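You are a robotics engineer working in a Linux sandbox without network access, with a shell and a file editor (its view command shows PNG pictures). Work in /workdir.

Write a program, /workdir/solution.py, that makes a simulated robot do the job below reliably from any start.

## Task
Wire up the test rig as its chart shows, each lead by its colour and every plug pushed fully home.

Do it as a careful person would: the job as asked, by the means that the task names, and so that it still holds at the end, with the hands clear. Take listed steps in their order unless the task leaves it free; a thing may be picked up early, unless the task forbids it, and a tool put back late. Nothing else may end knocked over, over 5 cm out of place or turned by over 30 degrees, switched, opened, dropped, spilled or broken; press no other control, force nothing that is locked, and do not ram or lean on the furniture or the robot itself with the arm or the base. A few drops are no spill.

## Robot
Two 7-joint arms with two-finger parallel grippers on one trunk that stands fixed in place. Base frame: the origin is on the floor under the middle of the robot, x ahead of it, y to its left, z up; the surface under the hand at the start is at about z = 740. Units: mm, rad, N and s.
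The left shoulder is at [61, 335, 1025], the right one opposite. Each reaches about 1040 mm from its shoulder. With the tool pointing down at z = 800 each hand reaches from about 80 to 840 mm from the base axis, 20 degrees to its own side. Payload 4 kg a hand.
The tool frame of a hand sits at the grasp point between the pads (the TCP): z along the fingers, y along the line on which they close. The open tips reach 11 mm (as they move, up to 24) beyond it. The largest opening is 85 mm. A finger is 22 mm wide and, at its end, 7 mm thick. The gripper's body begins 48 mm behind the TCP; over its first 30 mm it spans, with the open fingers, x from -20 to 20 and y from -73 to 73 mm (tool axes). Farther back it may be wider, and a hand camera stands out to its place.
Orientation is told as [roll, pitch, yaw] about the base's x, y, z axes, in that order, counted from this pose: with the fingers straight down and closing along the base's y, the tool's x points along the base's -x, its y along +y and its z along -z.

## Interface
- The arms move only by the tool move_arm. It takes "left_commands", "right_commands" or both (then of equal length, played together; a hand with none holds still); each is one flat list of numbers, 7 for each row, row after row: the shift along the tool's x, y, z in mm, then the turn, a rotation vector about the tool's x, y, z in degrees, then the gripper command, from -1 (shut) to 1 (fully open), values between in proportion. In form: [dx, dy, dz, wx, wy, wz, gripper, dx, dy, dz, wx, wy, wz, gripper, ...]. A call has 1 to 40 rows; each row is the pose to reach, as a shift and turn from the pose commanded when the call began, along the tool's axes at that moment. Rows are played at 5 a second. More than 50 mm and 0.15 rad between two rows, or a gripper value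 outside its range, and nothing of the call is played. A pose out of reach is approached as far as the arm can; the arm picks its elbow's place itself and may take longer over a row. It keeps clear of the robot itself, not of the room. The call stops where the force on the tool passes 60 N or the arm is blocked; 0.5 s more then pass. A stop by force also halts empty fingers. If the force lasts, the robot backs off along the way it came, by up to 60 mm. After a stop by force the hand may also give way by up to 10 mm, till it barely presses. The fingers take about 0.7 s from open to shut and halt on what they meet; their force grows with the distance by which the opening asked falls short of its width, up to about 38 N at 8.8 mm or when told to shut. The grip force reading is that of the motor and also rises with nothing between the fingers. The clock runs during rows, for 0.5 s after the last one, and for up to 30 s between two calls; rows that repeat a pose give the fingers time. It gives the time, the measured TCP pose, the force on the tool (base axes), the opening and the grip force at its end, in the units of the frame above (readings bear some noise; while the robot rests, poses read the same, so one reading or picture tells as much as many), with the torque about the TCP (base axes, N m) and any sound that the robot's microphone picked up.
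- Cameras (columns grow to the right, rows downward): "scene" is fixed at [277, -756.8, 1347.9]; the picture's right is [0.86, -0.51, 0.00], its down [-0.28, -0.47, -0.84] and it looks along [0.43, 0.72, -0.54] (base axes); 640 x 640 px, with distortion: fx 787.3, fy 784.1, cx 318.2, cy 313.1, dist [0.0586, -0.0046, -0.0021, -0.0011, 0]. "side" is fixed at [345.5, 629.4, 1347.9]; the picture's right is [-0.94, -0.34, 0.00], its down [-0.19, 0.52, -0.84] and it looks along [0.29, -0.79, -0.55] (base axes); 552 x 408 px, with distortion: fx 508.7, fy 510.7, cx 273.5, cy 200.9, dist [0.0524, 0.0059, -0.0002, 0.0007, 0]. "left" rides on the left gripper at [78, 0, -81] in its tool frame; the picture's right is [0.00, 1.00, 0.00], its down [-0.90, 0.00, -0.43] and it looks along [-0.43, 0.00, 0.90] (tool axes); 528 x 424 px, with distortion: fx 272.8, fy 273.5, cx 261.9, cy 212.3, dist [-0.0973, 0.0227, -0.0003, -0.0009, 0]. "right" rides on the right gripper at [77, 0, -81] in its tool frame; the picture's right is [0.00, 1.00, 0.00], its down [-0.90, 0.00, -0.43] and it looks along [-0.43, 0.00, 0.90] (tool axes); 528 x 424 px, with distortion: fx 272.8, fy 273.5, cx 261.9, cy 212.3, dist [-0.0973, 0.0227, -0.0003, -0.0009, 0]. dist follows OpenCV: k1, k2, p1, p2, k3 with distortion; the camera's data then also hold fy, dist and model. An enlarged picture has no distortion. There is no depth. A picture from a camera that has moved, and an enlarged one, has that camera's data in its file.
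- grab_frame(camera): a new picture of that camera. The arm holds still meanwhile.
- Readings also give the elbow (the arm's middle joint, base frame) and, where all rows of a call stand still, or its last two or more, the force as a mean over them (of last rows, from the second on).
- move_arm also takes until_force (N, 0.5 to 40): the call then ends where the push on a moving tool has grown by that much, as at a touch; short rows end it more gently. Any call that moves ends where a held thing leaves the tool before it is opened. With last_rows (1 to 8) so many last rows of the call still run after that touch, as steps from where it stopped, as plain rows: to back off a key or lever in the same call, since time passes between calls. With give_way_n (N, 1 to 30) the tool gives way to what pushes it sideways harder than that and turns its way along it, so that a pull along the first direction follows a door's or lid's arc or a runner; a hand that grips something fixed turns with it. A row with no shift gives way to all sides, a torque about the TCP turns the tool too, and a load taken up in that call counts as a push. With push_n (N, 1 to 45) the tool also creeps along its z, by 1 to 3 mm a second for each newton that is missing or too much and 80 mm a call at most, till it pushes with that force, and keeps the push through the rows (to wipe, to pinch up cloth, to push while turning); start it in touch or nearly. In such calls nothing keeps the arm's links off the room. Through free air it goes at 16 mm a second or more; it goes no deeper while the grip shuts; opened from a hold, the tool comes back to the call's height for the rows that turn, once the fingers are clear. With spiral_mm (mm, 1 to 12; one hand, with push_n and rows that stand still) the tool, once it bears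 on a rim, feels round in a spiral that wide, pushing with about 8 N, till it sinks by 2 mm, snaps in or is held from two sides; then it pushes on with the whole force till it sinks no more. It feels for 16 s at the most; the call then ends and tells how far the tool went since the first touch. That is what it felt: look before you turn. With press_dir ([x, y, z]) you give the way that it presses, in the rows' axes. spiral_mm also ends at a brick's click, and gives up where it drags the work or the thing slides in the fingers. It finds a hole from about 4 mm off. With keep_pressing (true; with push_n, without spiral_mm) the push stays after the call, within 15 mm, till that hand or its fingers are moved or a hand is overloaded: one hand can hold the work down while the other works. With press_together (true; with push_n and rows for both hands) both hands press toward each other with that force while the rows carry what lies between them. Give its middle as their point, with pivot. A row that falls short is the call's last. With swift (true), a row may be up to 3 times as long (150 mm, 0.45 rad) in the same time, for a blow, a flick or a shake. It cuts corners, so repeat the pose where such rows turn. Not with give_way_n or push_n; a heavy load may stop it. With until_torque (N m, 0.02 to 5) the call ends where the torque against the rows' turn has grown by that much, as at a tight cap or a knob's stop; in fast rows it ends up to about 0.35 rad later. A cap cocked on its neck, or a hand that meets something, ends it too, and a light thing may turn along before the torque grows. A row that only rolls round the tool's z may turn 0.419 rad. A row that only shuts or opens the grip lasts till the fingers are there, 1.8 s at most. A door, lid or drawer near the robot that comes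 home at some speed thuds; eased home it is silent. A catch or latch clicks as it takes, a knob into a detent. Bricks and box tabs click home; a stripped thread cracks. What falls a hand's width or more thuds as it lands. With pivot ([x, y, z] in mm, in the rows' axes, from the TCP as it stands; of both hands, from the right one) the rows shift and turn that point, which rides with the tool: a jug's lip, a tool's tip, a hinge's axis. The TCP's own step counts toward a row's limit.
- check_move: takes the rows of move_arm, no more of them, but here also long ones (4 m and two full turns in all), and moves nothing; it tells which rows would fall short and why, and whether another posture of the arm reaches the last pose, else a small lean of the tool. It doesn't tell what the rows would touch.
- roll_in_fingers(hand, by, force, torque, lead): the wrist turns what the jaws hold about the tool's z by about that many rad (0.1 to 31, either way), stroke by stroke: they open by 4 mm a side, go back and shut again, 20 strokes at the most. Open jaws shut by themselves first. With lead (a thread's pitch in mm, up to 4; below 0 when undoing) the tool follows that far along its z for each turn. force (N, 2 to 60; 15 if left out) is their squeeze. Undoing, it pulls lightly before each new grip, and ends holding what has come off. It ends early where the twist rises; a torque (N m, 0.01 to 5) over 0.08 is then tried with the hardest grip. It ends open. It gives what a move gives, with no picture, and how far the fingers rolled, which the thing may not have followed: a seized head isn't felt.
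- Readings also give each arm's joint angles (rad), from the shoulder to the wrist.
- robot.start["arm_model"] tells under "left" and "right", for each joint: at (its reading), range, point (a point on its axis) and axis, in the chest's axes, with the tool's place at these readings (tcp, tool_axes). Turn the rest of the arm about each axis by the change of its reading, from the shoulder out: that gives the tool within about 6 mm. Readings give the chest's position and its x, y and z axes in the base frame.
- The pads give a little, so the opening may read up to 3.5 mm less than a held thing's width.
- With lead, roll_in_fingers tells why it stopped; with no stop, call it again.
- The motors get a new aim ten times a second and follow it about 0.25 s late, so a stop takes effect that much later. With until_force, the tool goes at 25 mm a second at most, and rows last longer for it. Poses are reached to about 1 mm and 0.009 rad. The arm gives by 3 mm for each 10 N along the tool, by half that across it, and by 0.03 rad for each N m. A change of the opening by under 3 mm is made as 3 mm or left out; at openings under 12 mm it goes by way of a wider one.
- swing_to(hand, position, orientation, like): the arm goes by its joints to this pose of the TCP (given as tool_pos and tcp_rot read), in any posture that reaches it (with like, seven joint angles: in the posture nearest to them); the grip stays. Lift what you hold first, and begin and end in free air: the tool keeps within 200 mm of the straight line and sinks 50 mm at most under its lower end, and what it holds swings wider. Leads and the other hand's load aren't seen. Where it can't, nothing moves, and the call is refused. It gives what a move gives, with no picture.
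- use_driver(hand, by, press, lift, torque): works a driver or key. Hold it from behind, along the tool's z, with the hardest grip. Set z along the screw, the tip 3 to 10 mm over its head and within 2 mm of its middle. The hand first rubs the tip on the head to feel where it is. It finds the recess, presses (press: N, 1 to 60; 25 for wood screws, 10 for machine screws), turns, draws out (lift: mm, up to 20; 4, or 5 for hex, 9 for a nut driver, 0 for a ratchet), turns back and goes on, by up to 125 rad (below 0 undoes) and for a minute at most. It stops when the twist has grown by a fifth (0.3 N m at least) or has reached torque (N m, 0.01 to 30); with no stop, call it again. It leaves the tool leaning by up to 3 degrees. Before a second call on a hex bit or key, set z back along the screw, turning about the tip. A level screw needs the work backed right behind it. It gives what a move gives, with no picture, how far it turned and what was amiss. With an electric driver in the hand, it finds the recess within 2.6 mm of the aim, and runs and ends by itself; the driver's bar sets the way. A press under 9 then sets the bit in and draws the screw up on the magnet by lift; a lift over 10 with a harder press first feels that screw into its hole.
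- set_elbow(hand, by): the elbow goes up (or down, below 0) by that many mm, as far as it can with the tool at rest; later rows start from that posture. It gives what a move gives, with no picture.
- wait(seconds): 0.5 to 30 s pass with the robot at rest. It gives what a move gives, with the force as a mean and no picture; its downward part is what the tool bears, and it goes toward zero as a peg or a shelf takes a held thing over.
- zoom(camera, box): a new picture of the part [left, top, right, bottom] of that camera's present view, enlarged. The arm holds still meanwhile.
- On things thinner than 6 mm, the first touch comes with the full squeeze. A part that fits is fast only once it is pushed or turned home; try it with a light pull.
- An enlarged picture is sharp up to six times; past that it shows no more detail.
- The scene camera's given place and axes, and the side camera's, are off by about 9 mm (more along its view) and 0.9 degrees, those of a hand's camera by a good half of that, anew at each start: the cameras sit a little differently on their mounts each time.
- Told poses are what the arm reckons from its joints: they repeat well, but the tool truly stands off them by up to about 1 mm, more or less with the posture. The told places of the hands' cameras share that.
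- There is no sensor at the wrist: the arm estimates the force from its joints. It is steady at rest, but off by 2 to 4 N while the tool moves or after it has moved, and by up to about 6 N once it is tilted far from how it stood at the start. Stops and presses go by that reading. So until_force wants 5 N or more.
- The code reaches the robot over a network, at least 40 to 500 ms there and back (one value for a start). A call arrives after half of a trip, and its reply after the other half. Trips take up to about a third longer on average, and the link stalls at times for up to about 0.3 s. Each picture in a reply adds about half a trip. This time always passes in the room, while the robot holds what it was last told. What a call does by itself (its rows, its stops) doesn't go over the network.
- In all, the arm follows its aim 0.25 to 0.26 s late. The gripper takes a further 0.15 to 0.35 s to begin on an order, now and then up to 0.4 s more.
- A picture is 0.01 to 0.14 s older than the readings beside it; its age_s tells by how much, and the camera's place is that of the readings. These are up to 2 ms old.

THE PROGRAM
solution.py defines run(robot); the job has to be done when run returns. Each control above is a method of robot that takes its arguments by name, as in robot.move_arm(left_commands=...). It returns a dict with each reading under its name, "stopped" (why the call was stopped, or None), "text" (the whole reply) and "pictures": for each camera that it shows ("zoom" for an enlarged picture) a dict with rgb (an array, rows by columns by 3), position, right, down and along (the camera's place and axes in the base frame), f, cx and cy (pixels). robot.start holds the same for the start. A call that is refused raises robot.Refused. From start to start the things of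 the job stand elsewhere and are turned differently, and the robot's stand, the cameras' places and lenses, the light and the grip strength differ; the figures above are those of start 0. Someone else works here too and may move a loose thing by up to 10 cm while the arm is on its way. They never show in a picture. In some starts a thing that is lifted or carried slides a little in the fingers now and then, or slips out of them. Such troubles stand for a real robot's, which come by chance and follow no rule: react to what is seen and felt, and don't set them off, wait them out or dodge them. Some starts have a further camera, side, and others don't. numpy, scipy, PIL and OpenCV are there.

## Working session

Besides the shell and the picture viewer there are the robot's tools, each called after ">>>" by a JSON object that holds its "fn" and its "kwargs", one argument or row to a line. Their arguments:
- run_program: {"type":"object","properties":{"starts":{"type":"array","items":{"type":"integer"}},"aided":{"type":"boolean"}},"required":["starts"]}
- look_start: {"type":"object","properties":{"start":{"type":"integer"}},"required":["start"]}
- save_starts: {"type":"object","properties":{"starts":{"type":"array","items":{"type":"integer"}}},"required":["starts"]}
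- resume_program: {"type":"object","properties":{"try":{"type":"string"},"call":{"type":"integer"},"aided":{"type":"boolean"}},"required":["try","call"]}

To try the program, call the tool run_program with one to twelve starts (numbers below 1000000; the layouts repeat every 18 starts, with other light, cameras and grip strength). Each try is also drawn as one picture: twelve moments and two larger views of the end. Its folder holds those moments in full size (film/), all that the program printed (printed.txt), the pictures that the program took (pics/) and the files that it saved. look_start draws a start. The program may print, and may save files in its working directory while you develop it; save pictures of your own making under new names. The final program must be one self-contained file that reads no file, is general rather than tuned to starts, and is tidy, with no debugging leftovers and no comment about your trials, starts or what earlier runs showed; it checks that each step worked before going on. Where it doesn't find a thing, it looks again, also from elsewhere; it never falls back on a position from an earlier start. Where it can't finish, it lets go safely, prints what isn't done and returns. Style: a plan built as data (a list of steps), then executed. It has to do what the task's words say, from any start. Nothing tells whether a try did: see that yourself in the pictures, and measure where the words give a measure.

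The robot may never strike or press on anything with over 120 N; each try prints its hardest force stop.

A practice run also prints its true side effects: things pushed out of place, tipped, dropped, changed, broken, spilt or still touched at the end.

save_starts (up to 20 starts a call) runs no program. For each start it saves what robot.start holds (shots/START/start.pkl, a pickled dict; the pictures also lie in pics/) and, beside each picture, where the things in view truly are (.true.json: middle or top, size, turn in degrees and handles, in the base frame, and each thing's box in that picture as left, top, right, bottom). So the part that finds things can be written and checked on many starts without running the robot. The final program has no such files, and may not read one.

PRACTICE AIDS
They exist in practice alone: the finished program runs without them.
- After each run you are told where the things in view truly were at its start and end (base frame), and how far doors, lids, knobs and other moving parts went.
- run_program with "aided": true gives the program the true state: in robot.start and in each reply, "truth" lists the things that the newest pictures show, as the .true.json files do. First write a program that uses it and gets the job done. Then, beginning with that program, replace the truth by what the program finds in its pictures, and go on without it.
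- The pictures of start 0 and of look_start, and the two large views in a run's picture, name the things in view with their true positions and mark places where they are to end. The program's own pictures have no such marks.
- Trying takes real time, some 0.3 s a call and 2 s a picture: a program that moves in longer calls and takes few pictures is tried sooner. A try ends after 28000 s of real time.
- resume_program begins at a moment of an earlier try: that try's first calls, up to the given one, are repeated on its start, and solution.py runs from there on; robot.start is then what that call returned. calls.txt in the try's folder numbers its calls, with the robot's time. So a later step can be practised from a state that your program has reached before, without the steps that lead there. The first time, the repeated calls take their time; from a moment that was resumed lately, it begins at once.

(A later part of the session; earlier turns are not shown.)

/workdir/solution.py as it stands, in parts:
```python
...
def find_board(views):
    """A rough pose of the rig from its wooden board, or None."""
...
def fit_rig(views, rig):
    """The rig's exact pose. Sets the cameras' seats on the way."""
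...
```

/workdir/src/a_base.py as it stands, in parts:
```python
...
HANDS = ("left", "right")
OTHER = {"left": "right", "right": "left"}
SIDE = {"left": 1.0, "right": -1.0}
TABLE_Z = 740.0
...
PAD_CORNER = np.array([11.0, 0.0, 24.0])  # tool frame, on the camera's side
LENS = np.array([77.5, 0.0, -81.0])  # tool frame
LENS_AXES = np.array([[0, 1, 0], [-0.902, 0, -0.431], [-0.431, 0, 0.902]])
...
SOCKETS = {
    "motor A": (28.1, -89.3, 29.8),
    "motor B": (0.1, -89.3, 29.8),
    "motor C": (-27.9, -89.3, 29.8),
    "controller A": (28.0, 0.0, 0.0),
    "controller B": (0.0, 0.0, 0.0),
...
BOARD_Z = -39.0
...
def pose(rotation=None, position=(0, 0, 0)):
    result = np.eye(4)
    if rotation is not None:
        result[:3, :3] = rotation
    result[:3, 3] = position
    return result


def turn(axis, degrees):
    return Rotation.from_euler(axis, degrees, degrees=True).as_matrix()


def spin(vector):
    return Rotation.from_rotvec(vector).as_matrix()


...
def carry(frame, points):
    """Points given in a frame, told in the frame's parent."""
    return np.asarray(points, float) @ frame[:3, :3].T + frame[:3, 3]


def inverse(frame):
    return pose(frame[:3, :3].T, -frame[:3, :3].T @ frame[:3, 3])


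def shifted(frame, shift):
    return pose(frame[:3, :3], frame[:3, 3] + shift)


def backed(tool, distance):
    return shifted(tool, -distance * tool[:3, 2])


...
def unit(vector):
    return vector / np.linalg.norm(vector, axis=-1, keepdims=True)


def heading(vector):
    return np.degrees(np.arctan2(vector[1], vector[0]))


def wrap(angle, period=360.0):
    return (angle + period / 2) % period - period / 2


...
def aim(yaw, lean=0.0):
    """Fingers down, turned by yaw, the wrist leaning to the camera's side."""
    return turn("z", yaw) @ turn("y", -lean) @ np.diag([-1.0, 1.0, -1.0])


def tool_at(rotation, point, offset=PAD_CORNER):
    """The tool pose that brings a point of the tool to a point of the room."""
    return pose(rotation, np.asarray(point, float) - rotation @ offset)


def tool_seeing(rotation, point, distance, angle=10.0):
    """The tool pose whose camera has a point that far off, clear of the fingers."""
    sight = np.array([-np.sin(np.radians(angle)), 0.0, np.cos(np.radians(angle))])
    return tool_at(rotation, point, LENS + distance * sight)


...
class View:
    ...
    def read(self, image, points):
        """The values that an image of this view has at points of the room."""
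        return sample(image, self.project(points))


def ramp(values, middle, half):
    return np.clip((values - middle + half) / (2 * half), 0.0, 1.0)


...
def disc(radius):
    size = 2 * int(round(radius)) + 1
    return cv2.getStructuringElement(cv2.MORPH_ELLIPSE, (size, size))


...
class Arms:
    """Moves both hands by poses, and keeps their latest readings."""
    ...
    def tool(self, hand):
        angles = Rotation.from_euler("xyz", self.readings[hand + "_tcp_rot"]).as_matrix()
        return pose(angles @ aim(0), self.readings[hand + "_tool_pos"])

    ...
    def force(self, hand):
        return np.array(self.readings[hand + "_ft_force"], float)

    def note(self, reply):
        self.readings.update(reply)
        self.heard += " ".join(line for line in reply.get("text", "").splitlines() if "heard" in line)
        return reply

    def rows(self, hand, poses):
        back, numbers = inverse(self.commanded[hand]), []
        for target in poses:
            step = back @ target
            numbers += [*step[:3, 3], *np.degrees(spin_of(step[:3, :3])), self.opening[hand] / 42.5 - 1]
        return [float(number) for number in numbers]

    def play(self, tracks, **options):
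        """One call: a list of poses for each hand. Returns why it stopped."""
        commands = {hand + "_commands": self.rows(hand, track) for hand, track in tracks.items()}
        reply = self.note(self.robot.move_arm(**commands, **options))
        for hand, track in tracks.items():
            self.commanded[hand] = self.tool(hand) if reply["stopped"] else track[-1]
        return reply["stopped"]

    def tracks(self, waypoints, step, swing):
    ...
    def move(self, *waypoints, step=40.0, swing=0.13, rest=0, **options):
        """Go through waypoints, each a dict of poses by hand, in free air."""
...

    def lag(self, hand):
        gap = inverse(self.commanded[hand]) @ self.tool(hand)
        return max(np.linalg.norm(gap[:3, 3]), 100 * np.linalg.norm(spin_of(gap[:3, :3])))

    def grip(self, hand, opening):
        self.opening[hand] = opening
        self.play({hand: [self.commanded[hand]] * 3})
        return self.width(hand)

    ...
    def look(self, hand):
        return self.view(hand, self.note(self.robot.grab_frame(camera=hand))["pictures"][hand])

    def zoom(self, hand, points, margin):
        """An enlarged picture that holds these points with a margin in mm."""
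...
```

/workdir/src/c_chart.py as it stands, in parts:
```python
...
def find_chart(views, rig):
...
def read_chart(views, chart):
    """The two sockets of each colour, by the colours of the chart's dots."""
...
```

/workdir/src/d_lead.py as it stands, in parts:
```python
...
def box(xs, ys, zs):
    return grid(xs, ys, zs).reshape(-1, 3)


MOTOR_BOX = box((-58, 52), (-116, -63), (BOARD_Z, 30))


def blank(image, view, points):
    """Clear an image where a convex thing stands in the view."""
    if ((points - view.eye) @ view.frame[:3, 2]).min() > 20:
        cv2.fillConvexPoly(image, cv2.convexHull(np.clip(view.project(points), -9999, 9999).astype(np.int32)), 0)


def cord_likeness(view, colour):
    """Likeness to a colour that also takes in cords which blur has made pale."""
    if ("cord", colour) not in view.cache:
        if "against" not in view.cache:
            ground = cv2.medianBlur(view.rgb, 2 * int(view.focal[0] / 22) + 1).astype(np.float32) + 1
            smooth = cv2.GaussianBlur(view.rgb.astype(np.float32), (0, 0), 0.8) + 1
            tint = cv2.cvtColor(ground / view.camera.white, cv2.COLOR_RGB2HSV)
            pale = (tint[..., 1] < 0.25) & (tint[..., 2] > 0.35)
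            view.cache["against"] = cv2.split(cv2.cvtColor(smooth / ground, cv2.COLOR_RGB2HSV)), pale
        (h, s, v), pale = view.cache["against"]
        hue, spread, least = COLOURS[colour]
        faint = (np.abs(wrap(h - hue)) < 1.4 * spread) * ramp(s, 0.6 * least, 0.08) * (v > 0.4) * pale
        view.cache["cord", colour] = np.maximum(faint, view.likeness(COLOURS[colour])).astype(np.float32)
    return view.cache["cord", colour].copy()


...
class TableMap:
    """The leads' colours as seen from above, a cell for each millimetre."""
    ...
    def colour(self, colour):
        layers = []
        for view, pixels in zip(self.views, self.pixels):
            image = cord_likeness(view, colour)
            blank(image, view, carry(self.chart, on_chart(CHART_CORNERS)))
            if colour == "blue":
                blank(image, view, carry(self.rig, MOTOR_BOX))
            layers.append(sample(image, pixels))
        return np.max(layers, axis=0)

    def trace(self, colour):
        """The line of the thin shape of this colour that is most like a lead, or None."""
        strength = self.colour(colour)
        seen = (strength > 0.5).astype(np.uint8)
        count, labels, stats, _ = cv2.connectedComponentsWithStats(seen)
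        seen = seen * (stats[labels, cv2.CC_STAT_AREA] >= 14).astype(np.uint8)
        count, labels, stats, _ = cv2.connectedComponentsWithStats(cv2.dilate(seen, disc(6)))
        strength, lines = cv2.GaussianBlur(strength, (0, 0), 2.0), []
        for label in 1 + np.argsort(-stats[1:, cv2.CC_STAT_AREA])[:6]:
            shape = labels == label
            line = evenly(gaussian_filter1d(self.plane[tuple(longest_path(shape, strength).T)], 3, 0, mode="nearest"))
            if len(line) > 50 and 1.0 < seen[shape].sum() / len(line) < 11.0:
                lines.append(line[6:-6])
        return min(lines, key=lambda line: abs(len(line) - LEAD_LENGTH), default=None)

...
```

View /workdir/tmp/m.png

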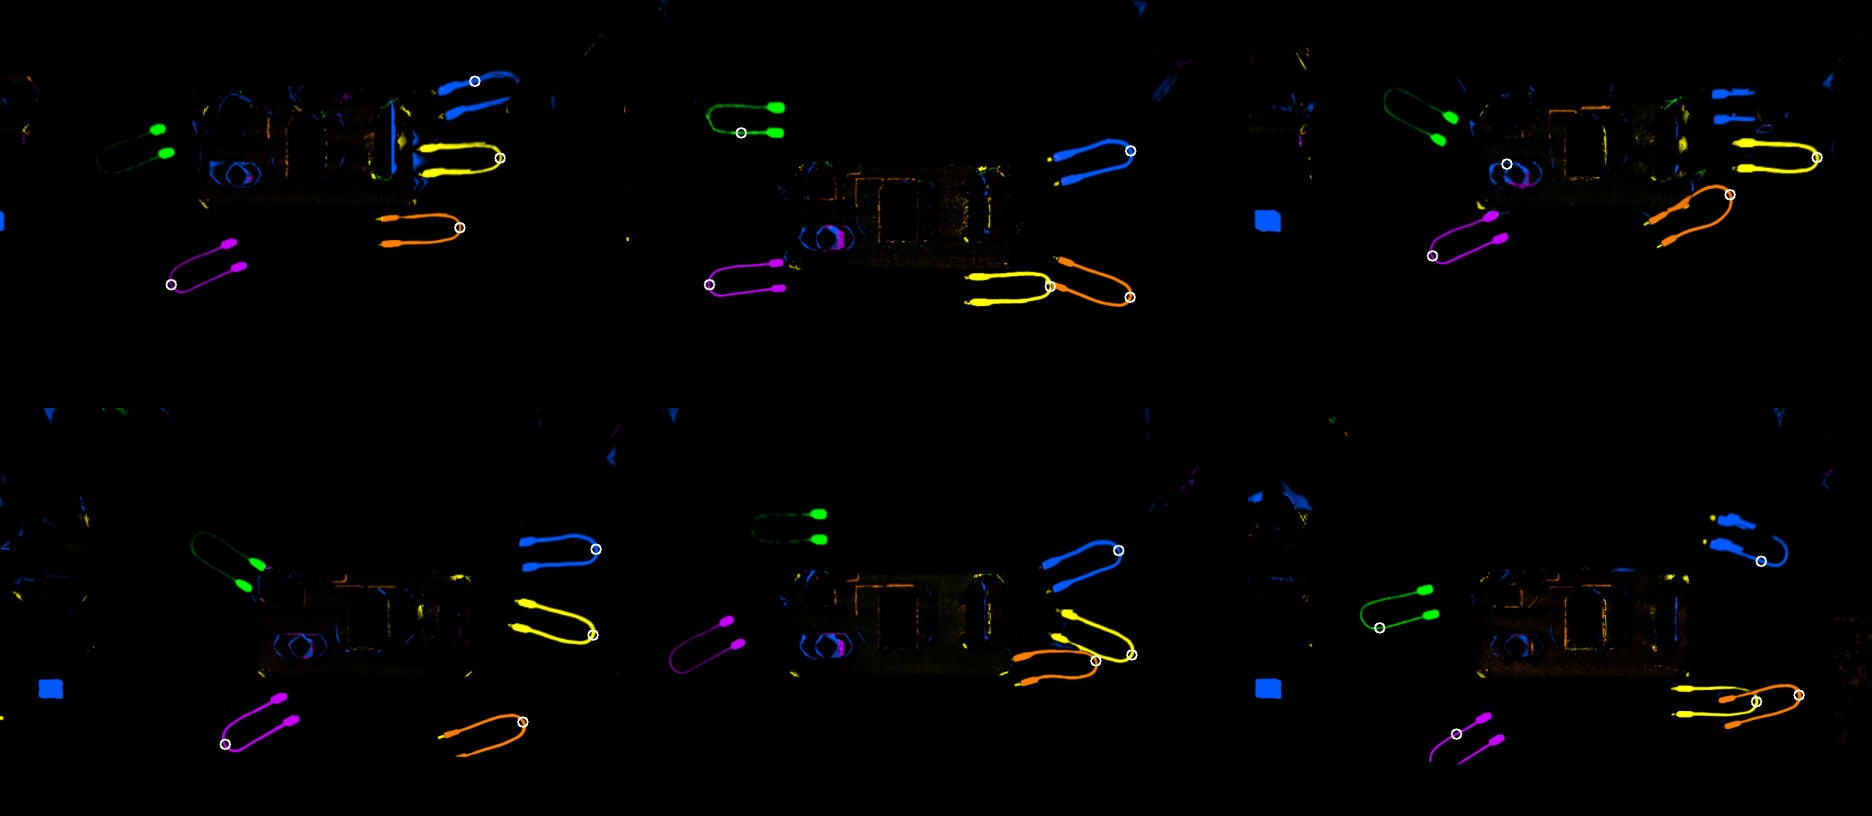

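```bash
cd /workdir/src; python3 - <<'E'
s=open('d_lead.py').read()
s=s.replace('''    def trace(self, colour):''','''    def hints(self, colour):
        """Places where plugs and cord of this colour gather, the likeliest first."""
        strength = self.colour(colour)
        strength = np.maximum(strength - cv2.dilate(cv2.morphologyEx(strength, cv2.MORPH_OPEN, disc(9)), disc(5)), 0)
        strength = cv2.morphologyEx(strength, cv2.MORPH_OPEN, disc(1)) ** 2
        mass, places = cv2.blur(strength, (120, 120)) * 120 ** 2, []
        while mass.max() > 60 and len(places) < 3:
            cell = np.unravel_index(mass.argmax(), mass.shape)
            near = np.linalg.norm(self.plane - self.plane[cell], axis=-1)
            weights = strength * (near < 90)
            places.append((self.plane * weights[..., None]).sum((0, 1)) / weights.sum())
            mass[near < 150] = 0
        return places

    def trace(self, colour):''')
s=s.replace('''            if colour == "blue":
                blank(image, view, carry(self.rig, MOTOR_BOX))''','''            if colour in ("blue", "purple"):
                blank(image, view, carry(self.rig, HOUSINGS["receiver"]))
            if colour == "blue":
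                blank(image, view, carry(self.rig, HOUSINGS["motor"]))''')
s=s.replace('''MOTOR_BOX = box((-58, 52), (-116, -63), (BOARD_Z, 30))
''','''HOUSINGS = {
    "motor": box((-58, 52), (-120, -59), (BOARD_Z, 31)),
    "controller": box((-42, 42), (-14, 68), (BOARD_Z, 7)),
    "receiver": box((-66, -22), (104, 169), (BOARD_Z, -15)),
    "servo": box((22, 54), (110, 182), (BOARD_Z, 22)),
}
''')
s=s.replace("ramp(s, 0.6 * least, 0.08)","ramp(s, 0.5 * least, 0.07)")
open('d_lead.py','w').write(s)
s=open('a_base.py').read()
s=s.replace('''    def lag(self, hand):''','''    def reaches(self, hand, *poses):
        reply = self.robot.check_move(**{hand + "_commands": self.rows(hand, poses)})
        return "would fall short" not in reply["text"]

    def swing(self, hand, target):
        """Go to a pose by the joints, into the posture that the work is done in."""
        angles = Rotation.from_matrix(target[:3, :3] @ aim(0).T).as_euler("xyz")
        self.note(self.robot.swing_to(hand=hand, position=target[:3, 3].tolist(), orientation=angles.tolist(),
                                      like=list(POSTURE)))
        self.commanded[hand] = self.tool(hand)

    def in_posture(self, hand):
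        return (np.abs(np.array(self.readings[hand + "_joint angles"]) - POSTURE) < 1.6).all()

    def lag(self, hand):''')
s=s.replace('''LENS = np''','''POSTURE = (-0.3, 0.55, -1.0, 1.4, 0.45, 1.45, 2.48)  # joint angles: elbow out, fingers down
LENS = np''',1)
open('a_base.py','w').write(s)
E
cat > y_dbg.py <<'E'
import pickle
np.set_printoptions(precision=1, suppress=True, linewidth=200)
def keep(name, v, extra=None):
    pickle.dump(dict(extra=extra, pic=dict(rgb=v.rgb, right=v.told[:3,0], down=v.told[:3,1], along=v.told[:3,2], position=v.told[:3,3], f=v.focal[0], fy=v.focal[1], cx=v.centre[0], cy=v.centre[1], dist=v.dist), hand=v.hand, tools=v.tools, widths=v.widths, white=v.camera.white, seat=v.camera.seat), open(name + '.pkl', 'wb'))
    return v
def tplugs(a, colour):
    return [(np.array(t['centre']), t['yaw'], t['tilt']) for t in a.readings.get('truth', []) if t['name'] == colour + ' plug']
def notes(a):
    return [l[:200] for l in a.readings['text'].split('\n') if not l.startswith(('left_', 'right_', 'chest', 'time')) and 'joints allow' not in l]
E
cat > z_mech.py <<'E'
LEAN = 40
def run(robot):
    a = Arms(robot); N = [0]
    def snap(tag, h, pts, margin, colour, **kw):
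        v = a.zoom(h, pts, margin); N[0] += 1
        return keep('%03d_%s_%s_%s' % (N[0], colour, tag, h), v, dict(truth=tplugs(a, colour), colour=colour, rig=rig, **kw))
    def go(tag, *w, **kw):
        try: a.move(*w, **kw)
        except Trouble as e: print('  TROUBLE', tag, e, notes(a), {h: round(a.lag(h), 1) for h in HANDS}, [(h, w[-1][h][:3, 3] - a.tool(h)[:3, 3]) for h in w[-1]])
    home = {h: pose(aim(0, 5), [520, SIDE[h] * 190, 1040]) for h in HANDS}
    for h in HANDS:
        if not a.in_posture(h): a.swing(h, shifted(home[h], [-60, SIDE[h] * 60, 0])); print('swung', h, a.readings[h + '_joint angles'], a.readings['time_s'])
    go('home', home, step=45, rest=1)
    views = [keep('w_' + h, a.look(h)) for h in HANDS]
    truth = a.readings['truth']
    rig = find_board(views); yaw = heading(rig[:3, 0])
    group = {'right': list(SOCKETS)[:7], 'left': list(SOCKETS)[3:]}
    spot = {'right': [0, -95, 10], 'left': [0, 165, 0]}
    vs = []
    for k, (turns, lean, far) in enumerate((((30, 25), 8, 250), ((-25, -30), 8, 250), ((-35, 35), 38, 230), ((0, 0), 38, 250))):
        go('survey', {h: tool_seeing(aim(yaw + t, lean), carry(rig, spot[h]), far) for h, t in zip(HANDS, turns)}, step=45, rest=1)
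        for h in HANDS: vs.append(keep('s%d_%s' % (k, h), a.zoom(h, carry(rig, [SOCKETS[n] for n in group[h]]), 22)))
    rig = fit_rig(vs, rig)
    go('chart', {h: pose(aim(0, 46), carry(rig, [-80, 20 + SIDE[h] * 140, 240])) for h in HANDS}, step=45, rest=1)
    cs = [keep('c_' + h, a.look(h)) for h in HANDS]
    chart = find_chart(cs, rig); wiring = read_chart(cs, chart)
    tm = TableMap(views + cs, rig, chart, (640, -30), (340, 520))
    hub = np.array([max(470, rig[0, 3] - 170), rig[1, 3] + 20, 890])
    def grip_pose(plug, yaw, flat):
        return tool_at(aim(yaw, LEAN), plug + turn('z', yaw) @ [-2, 0, 6.5 if flat else 8])
    def press(h):
        start = a.tool(h); F0 = a.force(h)[2]; c0 = a.commanded[h]; a.heard = ''
        for i in range(16):
            now, cmd = a.tool(h), a.commanded[h]
            e = start[:3, 3] - now[:3, 3]; e[2] = -3.0
            t = pose(start[:3, :3] @ now[:3, :3].T @ cmd[:3, :3], cmd[:3, 3] + e)
            a.play({h: [t]})
            print('     ', a.tool(h)[:3, 3] - start[:3, 3], a.force(h), a.heard)
            if a.heard or a.force(h)[2] - F0 > 30: break
        a.play({h: [pose(c0[:3, :3], [*c0[:2, 3], a.tool(h)[2, 3]])] * 2})
    for colour in ('blue', 'yellow', 'green', 'purple'):
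        flat = colour in ('green', 'purple')
        hint = tm.hints(colour)[0]; H = 'left' if hint[1] > hub[1] else 'right'; T = OTHER[H]
        yaws = {h: -SIDE[h] * (45 if not flat else 45) for h in HANDS}
        wait = tool_at(aim(yaws[T], LEAN), hub + turn('z', yaws[T]) @ [-120, 0, 80])
        go('look', {H: tool_seeing(aim(0, 10 if hint[0] < 750 else 22), hint + [0, SIDE[H] * 30, 0], 250), T: wait}, step=45, rest=1)
        v = snap('lead', H, hint + [0, SIDE[H] * 30, 0], 130, colour)
        line = TableMap([v], rig, chart, hint[:2], (200, 200)).trace(colour); i = len(line) // 2
        axis = unit(line[i - 50] - line[i - 100] + line[i + 50] - line[i + 100]); d = line @ axis
        apex = line[d > d.max() - 4].mean(0); apex += axis * (d.max() - apex @ axis); apex[2] = TABLE_Z
        y = wrap(heading(axis) + 90, 180); R = aim(y, 30)
        down = tool_at(R, apex + turn('z', y) @ [-3, 0, 0])
        print(colour, 'len', len(line), apex, y, a.readings['time_s'])
        a.opening[H] = 24; a.opening[T] = 26
        go('hover', {H: shifted(down, [0, 0, 60])}, rest=1)
        snap('apex', H, apex, 60, colour)
        go('down', {H: shifted(down, [0, 0, 5])}, step=20, rest=1)
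        a.play(a.tracks([{H: shifted(down, [0, 0, -5])}], 1, .1), until_force=5)
        a.commanded[H] = shifted(a.commanded[H], [0, 0, 0])
        print('  touch', carry(a.tool(H), PAD_CORNER), 'w', a.grip(H, 0))
        yh = yaws[H]
        Rh = spin(turn('z', yh) @ [np.radians(-SIDE[H] * 15), 0, 0]) @ aim(yh, 30)
        top = tool_at(Rh, hub + turn('z', yh) @ [-18, 0, 124])
        guess = hub
        go('lift', {H: shifted(a.commanded[H], [*(-axis[:2] * 60), 100])}, {H: shifted(a.commanded[H], [*(-axis[:2] * 100), 230])}, step=25)
        go('hub', {H: top, T: backed(grip_pose(hub, yaws[T], flat), 70)}, rest=4)
        for h in (H, T): snap('hang', h, hub + [0, 0, 15], 55, colour)
        ps = tplugs(a, colour); print('  hang', ps, hub, a.readings['time_s'])
        p = max(ps, key=lambda p: p[0] @ turn('z', yh)[:, 0])[0] - [0, 0, 5.5]
        g = grip_pose(p, yaws[T], flat)
        go('near', {T: backed(g, 40)}, rest=1)
        snap('near', T, p + [0, 0, 5], 30, colour)
        go('take', {T: g}, step=12, rest=1)
        print('  w', a.grip(T, 0)); snap('held', T, p + [0, 0, 5], 24, colour); print('  held', tplugs(a, colour))
        a.grip(H, 26)
        go('off', {H: backed(a.commanded[H], 40)}, {H: shifted(a.commanded[H], turn('z', yh) @ [-130, 0, 20])}, step=25)
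        if flat:
            base = shifted(a.commanded[T], [0, 0, 110])
            go('up', {T: base, H: tool_seeing(aim(yh, LEAN), hub + [0, 0, -40], 220, 15)}, rest=5)
            c = carry(base, PAD_CORNER)
            for dl, dr in ((0, 0), (0, 25), (0, -25), (-20, 0), (-40, 0), (0, 0), (15, 0), (0, 0)):
                go('var', {T: tool_at(turn('z', yaws[T]) @ turn('x', dr) @ aim(0, LEAN + dl), c)}, rest=6)
                snap('var', H, hub + [0, 0, 0], 110, colour)
                print('  var', dl, dr, [(turn('z', -yaws[T]) @ (p[0] - c), round(wrap(p[1] - yaws[T])), p[2]) for p in tplugs(a, colour)])
            go('drop', {T: tool_at(aim(yaws[T], LEAN), [hub[0] - 60, hub[1] + (150 if colour == 'green' else -150), 800])}); a.grip(T, 40)
            go('home', {T: shifted(a.commanded[T], [0, 0, 150])}, home)
            continue
        guess = p + turn('z', yh) @ [-45, 0, -60]
        go('view2', {H: backed(grip_pose(guess, yh, flat), 70)}, rest=2)
        for h in (H, T): snap('hang2', h, guess + [0, 0, 10], 55, colour)
        ps = tplugs(a, colour); print('  hang2', ps, guess)
        p = min(ps, key=lambda p: p[0][2])[0] - [0, 0, 5.5]
        g = grip_pose(p, yh, flat)
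        go('near', {H: backed(g, 40)}, rest=1)
        snap('near2', H, p + [0, 0, 5], 30, colour)
        go('take', {H: g}, step=12, rest=1)
        print('  w', a.grip(H, 0))
        show = {h: grip_pose(hub + [0, SIDE[h] * 50, 0], yaws[h], flat) for h in HANDS}
        go('show', show, step=20, rest=2)
        for h in HANDS:
            for k in HANDS: snap('show' + k, h, hub + [0, SIDE[k] * 50, 5], 24, colour)
        ps = sorted(tplugs(a, colour), key=lambda p: -p[0][1]); print('  show', ps, a.readings['time_s'])
        inhand = {h: carry(inverse(a.tool(h)), p[0] - [0, 0, 5.5]) for h, p in zip(HANDS, ps)}
        ends = sorted(wiring[colour], key=lambda n: -SOCKETS[n][1]); S = {h: carry(rig, SOCKETS[n]) for h, n in zip(HANDS, ends)}
        at = lambda h, y, p: tool_at(aim(y, LEAN), p, inhand[h])
        go('over', {'right': at('right', 25, S['right'] + [0, 0, 70]), 'left': at('left', -45, S['right'] + [-30, 140, 70])}, {'right': at('right', 25, S['right'] + [0, 0, 18])}, step=30, rest=2)
        for h in ('right', 'left'):
            if h == 'left':
                go('over2', {'left': at('left', -25, S['left'] + [0, 0, 60]), 'right': tool_seeing(aim(50, 35), S['left'], 230, 15)}, {'left': at('left', -25, S['left'] + [0, 0, 18])}, rest=2, step=30)
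            for k in HANDS: snap('hover' + h, k, S[h] + [0, 0, 18], 32, colour, socket=ends[HANDS.index(h)])
            p = min(tplugs(a, colour), key=lambda p: np.linalg.norm(p[0] - S[h])); print('  hover', h, p[0] - S[h], p[1:])
            go('low', {h: shifted(a.commanded[h], [*(S[h] - p[0])[:2], -3.5])}, rest=1)
            press(h)
            a.grip(h, 18)
            go('back', {h: backed(a.commanded[h], 35)}, step=15)
            if h == 'right': go('back2', {h: shifted(a.commanded[h], [-70, -70, 30])})
        for k in HANDS: snap('done', k, [S['left'], S['right']], 40, colour)
        print('  end', tplugs(a, colour), S, a.readings['time_s'])
        go('away', {h: shifted(a.commanded[h], [-90, SIDE[h] * 40, 100]) for h in HANDS})
E
cat > ../dev/build.sh <<'E'
#!/bin/sh
cd /workdir/src; cat [a-x]_*.py "$@" > ../solution.py
E
chmod +x ../dev/build.sh; ../dev/build.sh y_dbg.py z_mech.py
```

```text
(no output)
```

>>> {"fn": "run_program", "kwargs": {
  "starts": [0,14],
  "aided": true
}}

```text
start 0: the program ran to its end; ended at 297 s after 244 calls; force stops 1, the hardest at 60 N; side effects: none; picture: runs/010_start0/film.png
truly, at the start (base frame, mm): blue lead middle [808.0, -359.0, 743.0]; blue plug middle [824.0, -283.0, 745.0], turned -27.0 degrees; blue plug middle [862.0, -302.0, 745.0], turned -27.0 degrees; yellow lead middle [668.0, -389.0, 743.0]; yellow plug middle [677.0, -311.0, 745.0], turned -22.0 degrees; yellow plug middle [716.0, -326.0, 745.0], turned -22.0 degrees; orange lead middle [471.0, -233.0, 743.0]; orange plug middle [481.0, -156.0, 745.0], turned -23.0 degrees; orange plug middle [519.0, -172.0, 745.0], turned -23.0 degrees; green lead middle [711.0, 235.0, 742.0]; green plug middle [672.0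, 171.0, 743.0], turned -14.0 degrees; green plug middle [713.0, 161.0, 743.0], turned -14.0 degrees; purple lead middle [468.0, 144.0, 742.0]; purple plug middle [488.0, 73.0, 743.0], turned 32.0 degrees; purple plug middle [523.0, 95.0, 743.0], turned 32.0 degrees
truly, at the end (base frame, mm): blue lead middle [699.0, -144.0, 850.0]; blue plug middle [691.0, -136.0, 768.0], turned 76.0 degrees; blue plug middle [693.0, -95.0, 799.0], turned 69.0 degrees; yellow lead middle [651.0, -130.0, 853.0]; yellow plug middle [635.0, -122.0, 770.0], turned 60.0 degrees; yellow plug middle [665.0, -95.0, 794.0], turned 64.0 degrees; orange lead middle [471.0, -233.0, 743.0]; orange plug middle [481.0, -156.0, 745.0], turned -23.0 degrees; orange plug middle [519.0, -172.0, 745.0], turned -23.0 degrees; green lead middle [563.0, -95.0, 751.0]; green plug middle [480.0, -62.0, 744.0], turned -91.0 degrees; green plug middle [528.0, -123.0, 744.0], turned -140.0 degrees; purple lead middle [461.0, -196.0, 746.0]; purple plug middle [478.0, -128.0, 744.0], turned -34.0 degrees; purple plug middle [455.0, -169.0, 748.0], turned 99.0 degrees; motor heatsink middle [560.0, 450.0, 749.0], turned -90.0 degrees
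. ]), -90, 25)]
  var 0 -25 [(array([  -4.4,   24.7, -170. ]), -84, 9), (array([-1.5, -0.7, -2. ]), -90, 25)]
  var -20 0 [(array([   1.3,   24.7, -158. ]), -91, 8), (array([-2.2, -0. , -1. ]), -90, 18)]
  var -40 0 [(array([   4.1,   24.7, -162. ]), -86, 8), (array([-2.2, -0. , -1. ]), -90, 38)]
  var 0 0 [(array([  -2.2,   22.6, -157. ]), -84, 8), (array([-1.5, -0.7, -2. ]), -90, 1)]
  var 15 0 [(array([  -7.2,   23.3, -159. ]), -80, 8), (array([-0.8, -0. , -2. ]), -90, 16)]
  var 0 0 [(array([  -5.1,   22.6, -157. ]), -83, 8), (array([-1.5, -0.7, -1. ]), -90, 1)]
  TROUBLE drop stopped in row 6 (right hand): the force on the tool passed its limit at 60 N (the readings are from after the stop) (hand on the other arm); the commanded pose is now the measured one ['right hand out of reach, approached as far as the arm can: row 6 (row 6: the arm would meet the other arm; short by 25.0 mm and 0.0 rad)', 'stops so far: 2, the hardest at 60 N', 'stopped in row 6 (right hand): the force on the tool passed its limit at 60 N (the readings are from after the stop) (hand on the other arm); the commanded pose is now the measured one'] {'left': np.float64(47.9), 'right': np.float64(0.0)} [('right', array([ -47.5,   82.2, -115. ]))]
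  TROUBLE home the left hand fell short of its aim ['stops so far: 2, the hardest at 60 N'] {'left': np.float64(0.0), 'right': np.float64(1.8)} [('left', array([  4.6, -33.7,  11.6])), ('right', array([ 0.7,  0.5, -1.6]))]
purple len 283 [439.3 183.6 740. ] 32.15660692642564 236.9
  touch [436.2 181.6 740.1] w 0.8
  hang [(array([470., -74., 895.]), -12.0, 3), (array([494., -83., 892.]), -36.0, 3)] [494.8 -75.3 890. ] 251.3
  w 11.2
  held [(array([472., -68., 895.]), -9.0, 0), (array([499., -78., 892.]), -43.0, 2)]
  var 0 0 [(array([   4.1,   14.8, -176. ]), -65, 7), (array([ 9.1,  1.4, -1. ]), -88, 2)]
  var 0 25 [(array([   3.4,   22.6, -162. ]), -69, 7), (array([ 9.8,  2.1, -1. ]), -88, 27)]
  var 0 -25 [(array([   3.4,   26.9, -187. ]), -70, 7), (array([ 9.1, -0. , -1. ]), -88, 23)]
  var -20 0 [(array([   4.8,   25.5, -179. ]), -76, 6), (array([ 8.4,  0.7, -4. ]), -89, 19)]
  var -40 0 [(array([   4.8,   25.5, -179. ]), -76, 6), (array([ 6.2,  1.4, -7. ]), -90, 39)]
  var 0 0 [(array([   4.1,   24.7, -176. ]), -69, 6), (array([ 9.8,  0.7, -1. ]), -89, 2)]
  var 15 0 [(array([   4.1,   23.3, -176. ]), -70, 7), (array([9.8, 0.7, 2. ]), -88, 16)]
  var 0 0 [(array([   3.4,   24. , -176. ]), -69, 7), (array([ 9.8,  0.7, -1. ]), -89, 2)]

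start 14: the program ran to its end; ended at 319 s after 258 calls; force stops 1, the hardest at 60 N; side effects: none; picture: runs/010_start14/film.png
truly, at the start (base frame, mm): blue lead middle [743.0, -455.0, 743.0]; blue plug middle [713.0, -383.0, 745.0], turned 7.0 degrees; blue plug middle [755.0, -378.0, 745.0], turned 7.0 degrees; yellow lead middle [617.0, -448.0, 743.0]; yellow plug middle [614.0, -370.0, 745.0], turned -14.0 degrees; yellow plug middle [655.0, -380.0, 745.0], turned -14.0 degrees; orange lead middle [440.0, -334.0, 743.0]; orange plug middle [396.0, -269.0, 745.0], turned 18.0 degrees; orange plug middle [436.0, -255.0, 745.0], turned 18.0 degrees; green lead middle [735.0, 127.0, 742.0]; green plug middle [679.0, 79.0, 743.0], turned -32.0 degrees; green plug middle [715.0, 56.0, 743.0], turned -32.0 degrees; purple lead middle [445.0, 74.0, 742.0]; purple plug middle [461.0, 1.0, 743.0], turned 28.0 degrees; purple plug middle [498.0, 21.0, 743.0], turned 28.0 degrees; motor heatsink middle [510.0, 400.0, 749.0], turned -90.0 degrees
truly, at the end (base frame, mm): blue lead middle [574.0, -120.0, 782.0]; blue plug middle [610.0, -29.0, 763.0], turned -179.0 degrees; blue plug middle [542.0, -82.0, 758.0], turned 169.0 degrees; yellow lead middle [625.0, -210.0, 815.0]; yellow plug middle [603.0, -175.0, 767.0], turned -5.0 degrees; yellow plug middle [617.0, -144.0, 793.0], turned 77.0 degrees; orange lead middle [440.0, -334.0, 743.0]; orange plug middle [396.0, -269.0, 745.0], turned 18.0 degrees; orange plug middle [436.0, -255.0, 745.0], turned 18.0 degrees; green lead middle [446.0, -144.0, 743.0]; green plug middle [426.0, -71.0, 743.0], turned -5.0 degrees; green plug middle [446.0, -108.0, 743.0], turned 96.0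 degrees; purple lead middle [493.0, -191.0, 743.0]; purple plug middle [420.0, -240.0, 744.0], turned -38.0 degrees; purple plug middle [485.0, -221.0, 743.0], turned -113.0 degrees; motor heatsink middle [510.0, 400.0, 749.0], turned -90.0 degrees
 9), (array([ 6.2, -4.2, -1. ]), -89, 23)]
  var -20 0 [(array([   6.9,   20.5, -179. ]), -99, 8), (array([ 5.5, -3.5, -4. ]), -90, 19)]
  var -40 0 [(array([   6.9,   23.3, -184. ]), -95, 9), (array([ 4.1, -3.5, -7. ]), -91, 39)]
  var 0 0 [(array([   6.9,   20.5, -175. ]), -93, 8), (array([ 5.5, -3.5, -2. ]), -89, 1)]
  var 15 0 [(array([   6.9,   20.5, -175. ]), -93, 8), (array([ 6.2, -2.8,  0. ]), -89, 16)]
  var 0 0 [(array([   5.5,   19.1, -178. ]), -93, 8), (array([ 6.2, -4.2, -3. ]), -90, 1)]
  TROUBLE drop stopped in row 5 (right hand): the force on the tool passed its limit at 60 N (the readings are from after the stop) (hand on the other arm); the commanded pose is now the measured one ['stops so far: 1, the hardest at 60 N', 'stopped in row 5 (right hand): the force on the tool passed its limit at 60 N (the readings are from after the stop) (hand on the other arm); the commanded pose is now the measured one'] {'left': np.float64(35.2), 'right': np.float64(0.0)} [('right', array([ -42.2,   99.6, -120.1]))]
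  TROUBLE home the left hand fell short of its aim ['stops so far: 1, the hardest at 60 N'] {'left': np.float64(0.0), 'right': np.float64(1.4)} [('left', array([  1.2, -18. ,  17.3])), ('right', array([ 1.1, -0.9,  0. ]))]
purple len 282 [418.6 114.4 740. ] 29.203648873130533 260.2
  touch [417.  111.8 740. ] w 1.2
  hang [(array([ 450., -107.,  893.]), -43.0, 2), (array([ 472., -126.,  893.]), -41.0, 2)] [ 470.  -125.2  890. ] 274.1
  w 10.8
  held [(array([ 451., -109.,  893.]), -43.0, 2), (array([ 470., -127.,  893.]), -45.0, 1)]
  var 0 0 [(array([   0.6,   29.7, -158. ]), -93, 7), (array([ 0.6, -0. , -1. ]), -90, 1)]
  var 0 25 [(array([   1.3,   21.9, -153. ]), -93, 6), (array([ 1.3,  0.7, -1. ]), -90, 25)]
  var 0 -25 [(array([   1.3,   24.7, -178. ]), -93, 8), (array([ 0.6, -0. , -1. ]), -90, 25)]
  var -20 0 [(array([   4.8,   24. , -168. ]), -99, 7), (array([-0.1,  0.7, -1. ]), -90, 19)]
  var -40 0 [(array([   4.8,   25.5, -172. ]), -90, 7), (array([ 0.6, -0. , -2. ]), -90, 39)]
  var 0 0 [(array([   2.7,   23.3, -165. ]), -93, 7), (array([ 1.3,  0.7, -1. ]), -90, 1)]
  var 15 0 [(array([  -2.2,   24. , -166. ]), -88, 7), (array([ 1.3,  0.7, -1. ]), -90, 15)]
  var 0 0 [(array([  -0.1,   23.3, -165. ]), -94, 7), (array([ 1.3,  0.7, -1. ]), -90, 1)]
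  TROUBLE drop the right hand fell short of its aim ['stops so far: 1, the hardest at 60 N'] {'left': np.float64(0.6), 'right': np.float64(0.0)} [('right', array([ -9.1, -21.2, -29.8]))]
```

```bash
cd /workdir; grep -v "  var" runs/010_start0/printed.txt | cut -c1-330 | head -120; grep -v "  var\|^      " runs/010_start14/printed.txt | cut -c1-400 | head -42;  grep -A1 "^  held" runs/010_start*/printed.txt | grep var; grep "var" runs/010_start14/printed.txt | head -3
```

```text
blue len 296 [ 782.  -401.1  740. ] -28.70979430261069 18.3
  touch [ 779.4 -400.1  740.1] w 3.5
  hang [(array([ 469., -120.,  898.]), 46.0, 10), (array([496., -86., 885.]), 47.0, 6)] [494.8 -75.3 890. ] 32.8
  w 9.9
  held [(array([ 461., -110.,  897.]), 46.0, 6), (array([490., -80., 885.]), 46.0, 3)]
  hang2 [(array([ 461., -110.,  830.]), 45.0, 13), (array([490., -80., 885.]), 46.0, 3)] [ 464.2 -117.8  819.5]
  w 3.2
  show [(array([488., -19., 895.]), 46.0, 3), (array([ 509., -111.,  889.]), 94.0, 16)] 51.2
  hover right [ 0.2  0.6 23.2] (115.0, 16)
      [ 0.4  0.3 -2.3] [ 1.   0.8 -0.9] 
      [-0.1 -0.3 -3.5] [0.9 0.6 1.3] 
      [-0.2  0.3 -5. ] [-0.1  0.6  4.6] 
      [ 0.4 -0.3 -5.8] [-0.5  1.   7.5] 
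      [ 0.   1.1 -5.6] [-2.4  0.7 11.8] 
      [-0.1  0.  -6.1] [-3.3  0.6 15.3] 
      [ 0.1  0.1 -6.3] [-3.9 -0.3 20. ] 
      [ 0.2 -0.2 -6.4] [-4.4 -1.3 23. ] 
      [ 0.6 -0.3 -6.4] [-5.4 -1.6 27. ] 
      [-0.7 -0.8 -6.9] [-8.1 -4.4 31. ] 
  TROUBLE over2 the left hand fell short of its aim [] {'left': np.float64(0.0), 'right': np.float64(0.0)} [('left', array([-5.1, -5.7, -9.5]))]
  hover left [ 5.2  5.3 33. ] (66.0, 4)
      [ 0.4 -0.5 -1.1] [ 1.3  9.4 12.3] 
      [ 0.  -0.1 -4. ] [-0.5 10.3 12.4] 
      [-0.6 -0.1 -6.4] [-0.3 10.2 13.3] 
      [ 0.  -0.5 -8.6] [-1.3 10.9 13.6] 
      [ -5.2  -4.5 -20.3] [-4.7  2.9  5.6] 
      [ -1.9  -3.3 -20.9] [-7.1  1.   7.1] 
      [ -1.6  -3.1 -21.2] [-7.9 -1.8  9.2] 
      [ -0.9  -3.  -21.6] [-10.6  -2.   12.7] 
      [ -0.8  -2.5 -21.6] [-10.   -3.9  14.6] 
      [ -0.4  -2.6 -21.7] [-12.8  -4.6  17.5] 
      [ -0.4  -2.4 -21.6] [-14.3  -6.5  20. ] 
      [ -0.4  -2.2 -21.6] [-14.1  -8.6  20.9] 
      [ -0.3  -2.2 -21.7] [-14.9  -9.3  23.2] 
      [ -0.8  -2.3 -21.9] [-5.5 -0.7  0.1] 
      [ -0.9  -2.5 -22.1] [-6.9 -1.6  3.6] 
      [ -0.8  -2.5 -22.1] [-9.1 -2.7  6.5] 
  end [(array([ 691., -136.,  768.]), 76.0, 33), (array([693., -95., 799.]), 69.0, 1)] {'left': array([692.8, -95.3, 789. ]), 'right': array([ 692.8, -184.6,  818.8])} 93.2
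  TROUBLE away the right hand fell short of its aim ['stops so far: 1'] {'left': np.float64(2.0), 'right': np.float64(0.0)} [('left', array([-1.5, -0.9,  1. ])), ('right', array([ 0. , -3. , -5.3]))]
yellow len 316 [ 648.7 -437.7  740. ] -22.769220064789522 98.7
  touch [ 645.8 -436.3  740. ] w 3.2
  hang [(array([ 455., -109.,  895.]), 44.0, 5), (array([483., -81., 884.]), 44.0, 5)] [494.8 -75.3 890. ] 113.2
  w 10.4
  held [(array([ 458., -113.,  895.]), 44.0, 5), (array([488., -84., 883.]), 45.0, 2)]
  hang2 [(array([ 455., -115.,  824.]), 43.0, 14), (array([488., -84., 883.]), 45.0, 2)] [ 451.2 -112.8  818.5]
  w 0.0
  show [(array([499., -28., 895.]), 45.0, 2), (array([470., -62., 831.]), 43.0, 14)] 132.3
  hover right [-72.8 113.6   6.2] (40.0, 11)
      [-0.1  0.3 -3.3] [ 2.1  1.  -1.7] 
      [ 0.9 -0.2 -6.6] [ 3.1  1.9 -2.6] 
      [-0.2  0.3 -8.8] [ 2.6  1.5 -3. ] 
      [ -0.2   0.2 -12.3] [ 2.9  1.6 -3.3] 
      [ -0.5   0.4 -15.2] [ 2.6  1.6 -3.2] 
      [  1.3  -0.9 -18.5] [ 2.3  1.7 -3.9] 
      [ -0.7   0.6 -22.2] [ 3.1  2.1 -3.5] 
      [  0.2  -0.5 -23.8] [ 3.1  1.3 -3.2] 
      [ -0.5   0.1 -26.7] [ 3.6  2.7 -2.3] 
      [  0.4   0.1 -29.9] [ 2.8  2.  -2.1] 
      [  0.3   0.  -32.8] [ 2.6  2.  -2.1] 
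      [ -0.6  -0.2 -36.2] [ 0.8  0.5 -3.2] 
      [  0.1  -0.4 -38.9] [ 1.8  1.4 -2.7] 
      [ -0.1   1.3 -42. ] [ 2.2  1.2 -1. ] 
      [  0.1  -0.9 -45. ] [ 1.5  1.8 -2.4] 
      [ -0.2   0.  -47.9] [ 1.5  2.7 -2.5] 
  hover left [ 1.2  0.3 23. ] (64.0, 2)
      [ 0.   0.1 -2.9] [-5.  -1.3  1.4] 
      [ 0.   0.1 -2.9] [-7.9  0.6  5.8] 
      [ 0.5  0.1 -4.5] [-8.  -1.   6.6] 
      [ 0.5 -0.3 -6.8] [-5.7 -0.4  5.1] 
      [ 0.5  0.2 -8.7] [-5.5  0.5  8.5] 
      [ 0.4  0.2 -9.2] [-6.4  0.9 11.2] 
      [ 0.6 -0.1 -9.9] [-5.7  0.9 13. ] 
      [  0.9  -0.4 -10.4] [-6.5  2.  15.6] 
      [  1.2  -0.6 -14.9] [-3.  -0.7 12.3] heard: snap
  end [(array([ 633., -121.,  770.]), 44.0, 13), (array([665., -95., 794.]), 64.0, 1)] {'left': array([664.8, -95.3, 789. ]), 'right': array([ 664.8, -184.6,  818.8])} 172.4
green len 277 [724.2 280.5 740. ] -14.355670552779372 176.8
  touch [721.6 281.5 739.8] w 0.8
  hang [(array([470., -49., 897.]), -36.0, 3), (array([497., -70., 896.]), -44.0, 3)] [494.8 -75.3 890. ] 190.4
  w 10.9
  held [(array([468., -51., 897.]), -36.0, 1), (array([495., -73., 896.]), -45.0, 1)]
  TROUBLE drop stopped in row 6 (right hand): the force on the tool passed its limit at 60 N (the readings are from after the stop) (hand on the other arm); the commanded pose is now the measured one ['right hand out of reach, approached as far as the arm can: row 6 (row 6: the arm would meet the other arm; short by 25.0 mm and 
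  TROUBLE home the left hand fell short of its aim ['stops so far: 2, the hardest at 60 N'] {'left': np.float64(0.0), 'right': np.float64(1.8)} [('left', array([  4.6, -33.7,  11.6])), ('right', array([ 0.7,  0.5, -1.6]))]
purple len 283 [439.3 183.6 740. ] 32.15660692642564 236.9
  touch [436.2 181.6 740.1] w 0.8
  hang [(array([470., -74., 895.]), -12.0, 3), (array([494., -83., 892.]), -36.0, 3)] [494.8 -75.3 890. ] 251.3
  w 11.2
  held [(array([472., -68., 895.]), -9.0, 0), (array([499., -78., 892.]), -43.0, 2)]
swung right [-0.562, 0.358, -1.056, 1.641, 0.365, 1.26, 2.581] 15.5
blue len 289 [ 745.5 -504.6  740. ] 6.464333727999232 34.6
  touch [ 744.4 -504.5  740.3] w 3.2
  hang [(array([ 470., -175.,  895.]), 45.0, 18), (array([ 497., -148.,  894.]), 45.0, 18)] [ 470.  -125.2  890. ] 48.4
  TROUBLE take the left hand fell short of its aim [] {'left': np.float64(0.0), 'right': np.float64(10.3)} [('left', array([-0.6, -2.8, -8.3]))]
  w 2.8
  held [(array([ 449., -162.,  884.]), 44.0, 3), (array([ 485., -133.,  883.]), 45.0, 6)]
  hang2 [(array([ 457., -153.,  855.]), 38.0, 7), (array([ 484., -135.,  875.]), 38.0, 4)] [ 465.2 -179.8  828.5]
  w 10.3
  TROUBLE show the left hand fell short of its aim [] {'left': np.float64(0.0), 'right': np.float64(1.6)} [('left', array([1.7, 3.3, 5.8])), ('right', array([0.6, 0.1, 1.5]))]
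  show [(array([456., -61., 872.]), 97.0, 7), (array([ 471., -174.,  894.]), 36.0, 7)] 69.6
  hover right [-1.   0.5 22.9] (16.0, 7)
  TROUBLE over2 the left hand fell short of its aim [] {'left': np.float64(0.0), 'right': np.float64(0.0)} [('left', array([ -3.9,  -3. , -10.6]))]
  hover left [ 0.1  3.2 33.7] (161.0, 6)
  TROUBLE back the left hand fell short of its aim [] {'left': np.float64(0.0), 'right': np.float64(9.1)} [('left', array([ 3.1,  2. , 10.7]))]
  end [(array([638., -76., 799.]), -144.0, 89), (array([ 615., -164.,  785.]), 163.0, 29)] {'left': array([ 642.9, -145.2,  789.3]), 'right': array([ 643. , -234.5,  819.1])} 108.0
  TROUBLE away the right hand fell short of its aim [] {'left': np.float64(1.1), 'right': np.float64(0.0)} [('left', array([-0.9, -0.4,  0.4])), ('right', array([-0.3, -3.3, -6.4]))]
yellow len 313 [ 604.  -498.7  740. ] -14.914007461867925 114.1
  touch [ 601.5 -498.6  740.1] w 3.7
  hang [(array([ 420., -184.,  910.]), 54.0, 14), (array([ 439., -155.,  880.]), 54.0, 12)] [ 470.  -125.2  890. ] 128.9
  w 10.3
  held [(array([ 422., -187.,  911.]), 55.0, 14), (array([ 444., -158.,  881.]), 57.0, 4)]
  TROUBLE view2 the right hand fell short of its aim [] {'left': np.float64(1.0), 'right': np.float64(0.0)} [('right', array([ -0.2,   0.8, -25.5]))]
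  hang2 [(array([ 413., -193.,  816.]), 52.0, 14), (array([ 444., -158.,  880.]), 57.0, 4)] [ 407.2 -186.8  814.5]
  TROUBLE near the right hand fell short of its aim [] {'left': np.float64(1.0), 'right': np.float64(0.0)} [('right', array([ 14.4,   7.9, -44.5]))]
  TROUBLE take the right hand fell short of its aim [] {'left': np.float64(1.0), 'right': np.float64(0.0)} [('right', array([ 26.5,  22.9, -67.2]))]
  w 3.2
  show [(array([474., -78., 896.]), 59.0, 2), (array([ 491., -146.,  829.]), 86.0, 16)] 149.2
  TROUBLE over the left hand fell short of its aim [] {'left': np.float64(0.0), 'right': np.float64(0.0)} [('right', array([-0.1, -5.1, -0.8]))]
  hover right [-3.   4.5 22.9] (106.0, 15)
  TROUBLE over2 the left hand fell short of its aim [] {'left': np.float64(0.0), 'right': np.float64(4.7)} [('left', array([-1.3, -7.1,  2.7]))]
  hover left [-2.9  8.2 22.7] (77.0, 22)
  end [(array([ 603., -175.,  767.]), -5.0, 42), (array([ 617., -144.,  793.]), 77.0, 89)] {'left': array([ 614.9, -145.2,  789.3]), 'right': array([ 615. , -234.5,  819.1])} 195.5
green len 275 [762.2 166.4 740. ] -32.07102684257438 199.9
  touch [757.7 168.7 740. ] w 1.6
  hang [(array([ 446., -110.,  894.]), -41.0, 1), (array([ 461., -124.,  891.]), -44.0, 2)] [ 470.  -125.2  890. ] 213.5
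  w 11.3
  held [(array([ 451., -106.,  893.]), -40.0, 3), (array([ 466., -124.,  890.]), -44.0, 2)]
  TROUBLE drop stopped in row 5 (right hand): the force on the tool passed its limit at 60 N (the readings are from after the stop) (hand on the other arm); the commanded pose is now the measured one ['stops so far: 1, the hardest at 60 N', 'stopped in row 5 (right hand): the force on the tool passed its limit at 60 N (the readings are from after the stop) (hand on the other arm); the commanded po
  TROUBLE home the left hand fell short of its aim ['stops so far: 1, the hardest at 60 N'] {'left': np.float64(0.0), 'right': np.float64(1.4)} [('left', array([  1.2, -18. ,  17.3])), ('right', array([ 1.1, -0.9,  0. ]))]
purple len 282 [418.6 114.4 740. ] 29.203648873130533 260.2
  touch [417.  111.8 740. ] w 1.2
runs/010_start0/printed.txt-  var 0 0 [(array([  -4.4,   29. , -150. ]), -83, 8), (array([-2.2, -0. , -2. ]), -90, 1)]
runs/010_start0/printed.txt-  var 0 0 [(array([   4.1,   14.8, -176. ]), -65, 7), (array([ 9.1,  1.4, -1. ]), -88, 2)]
runs/010_start14/printed.txt-  var 0 0 [(array([   5.5,   24.7, -167. ]), -91, 9), (array([ 5.5, -3.5, -1. ]), -89, 2)]
runs/010_start14/printed.txt-  var 0 0 [(array([   0.6,   29.7, -158. ]), -93, 7), (array([ 0.6, -0. , -1. ]), -90, 1)]
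  var 0 0 [(array([   5.5,   24.7, -167. ]), -91, 9), (array([ 5.5, -3.5, -1. ]), -89, 2)]
  var 0 25 [(array([   5.5,   21.9, -163. ]), -91, 7), (array([ 6.2, -4.2, -1. ]), -89, 26)]
  var 0 -25 [(array([   5.5,   20.5, -185. ]), -92, 9), (array([ 6.2, -4.2, -1. ]), -89, 23)]
```

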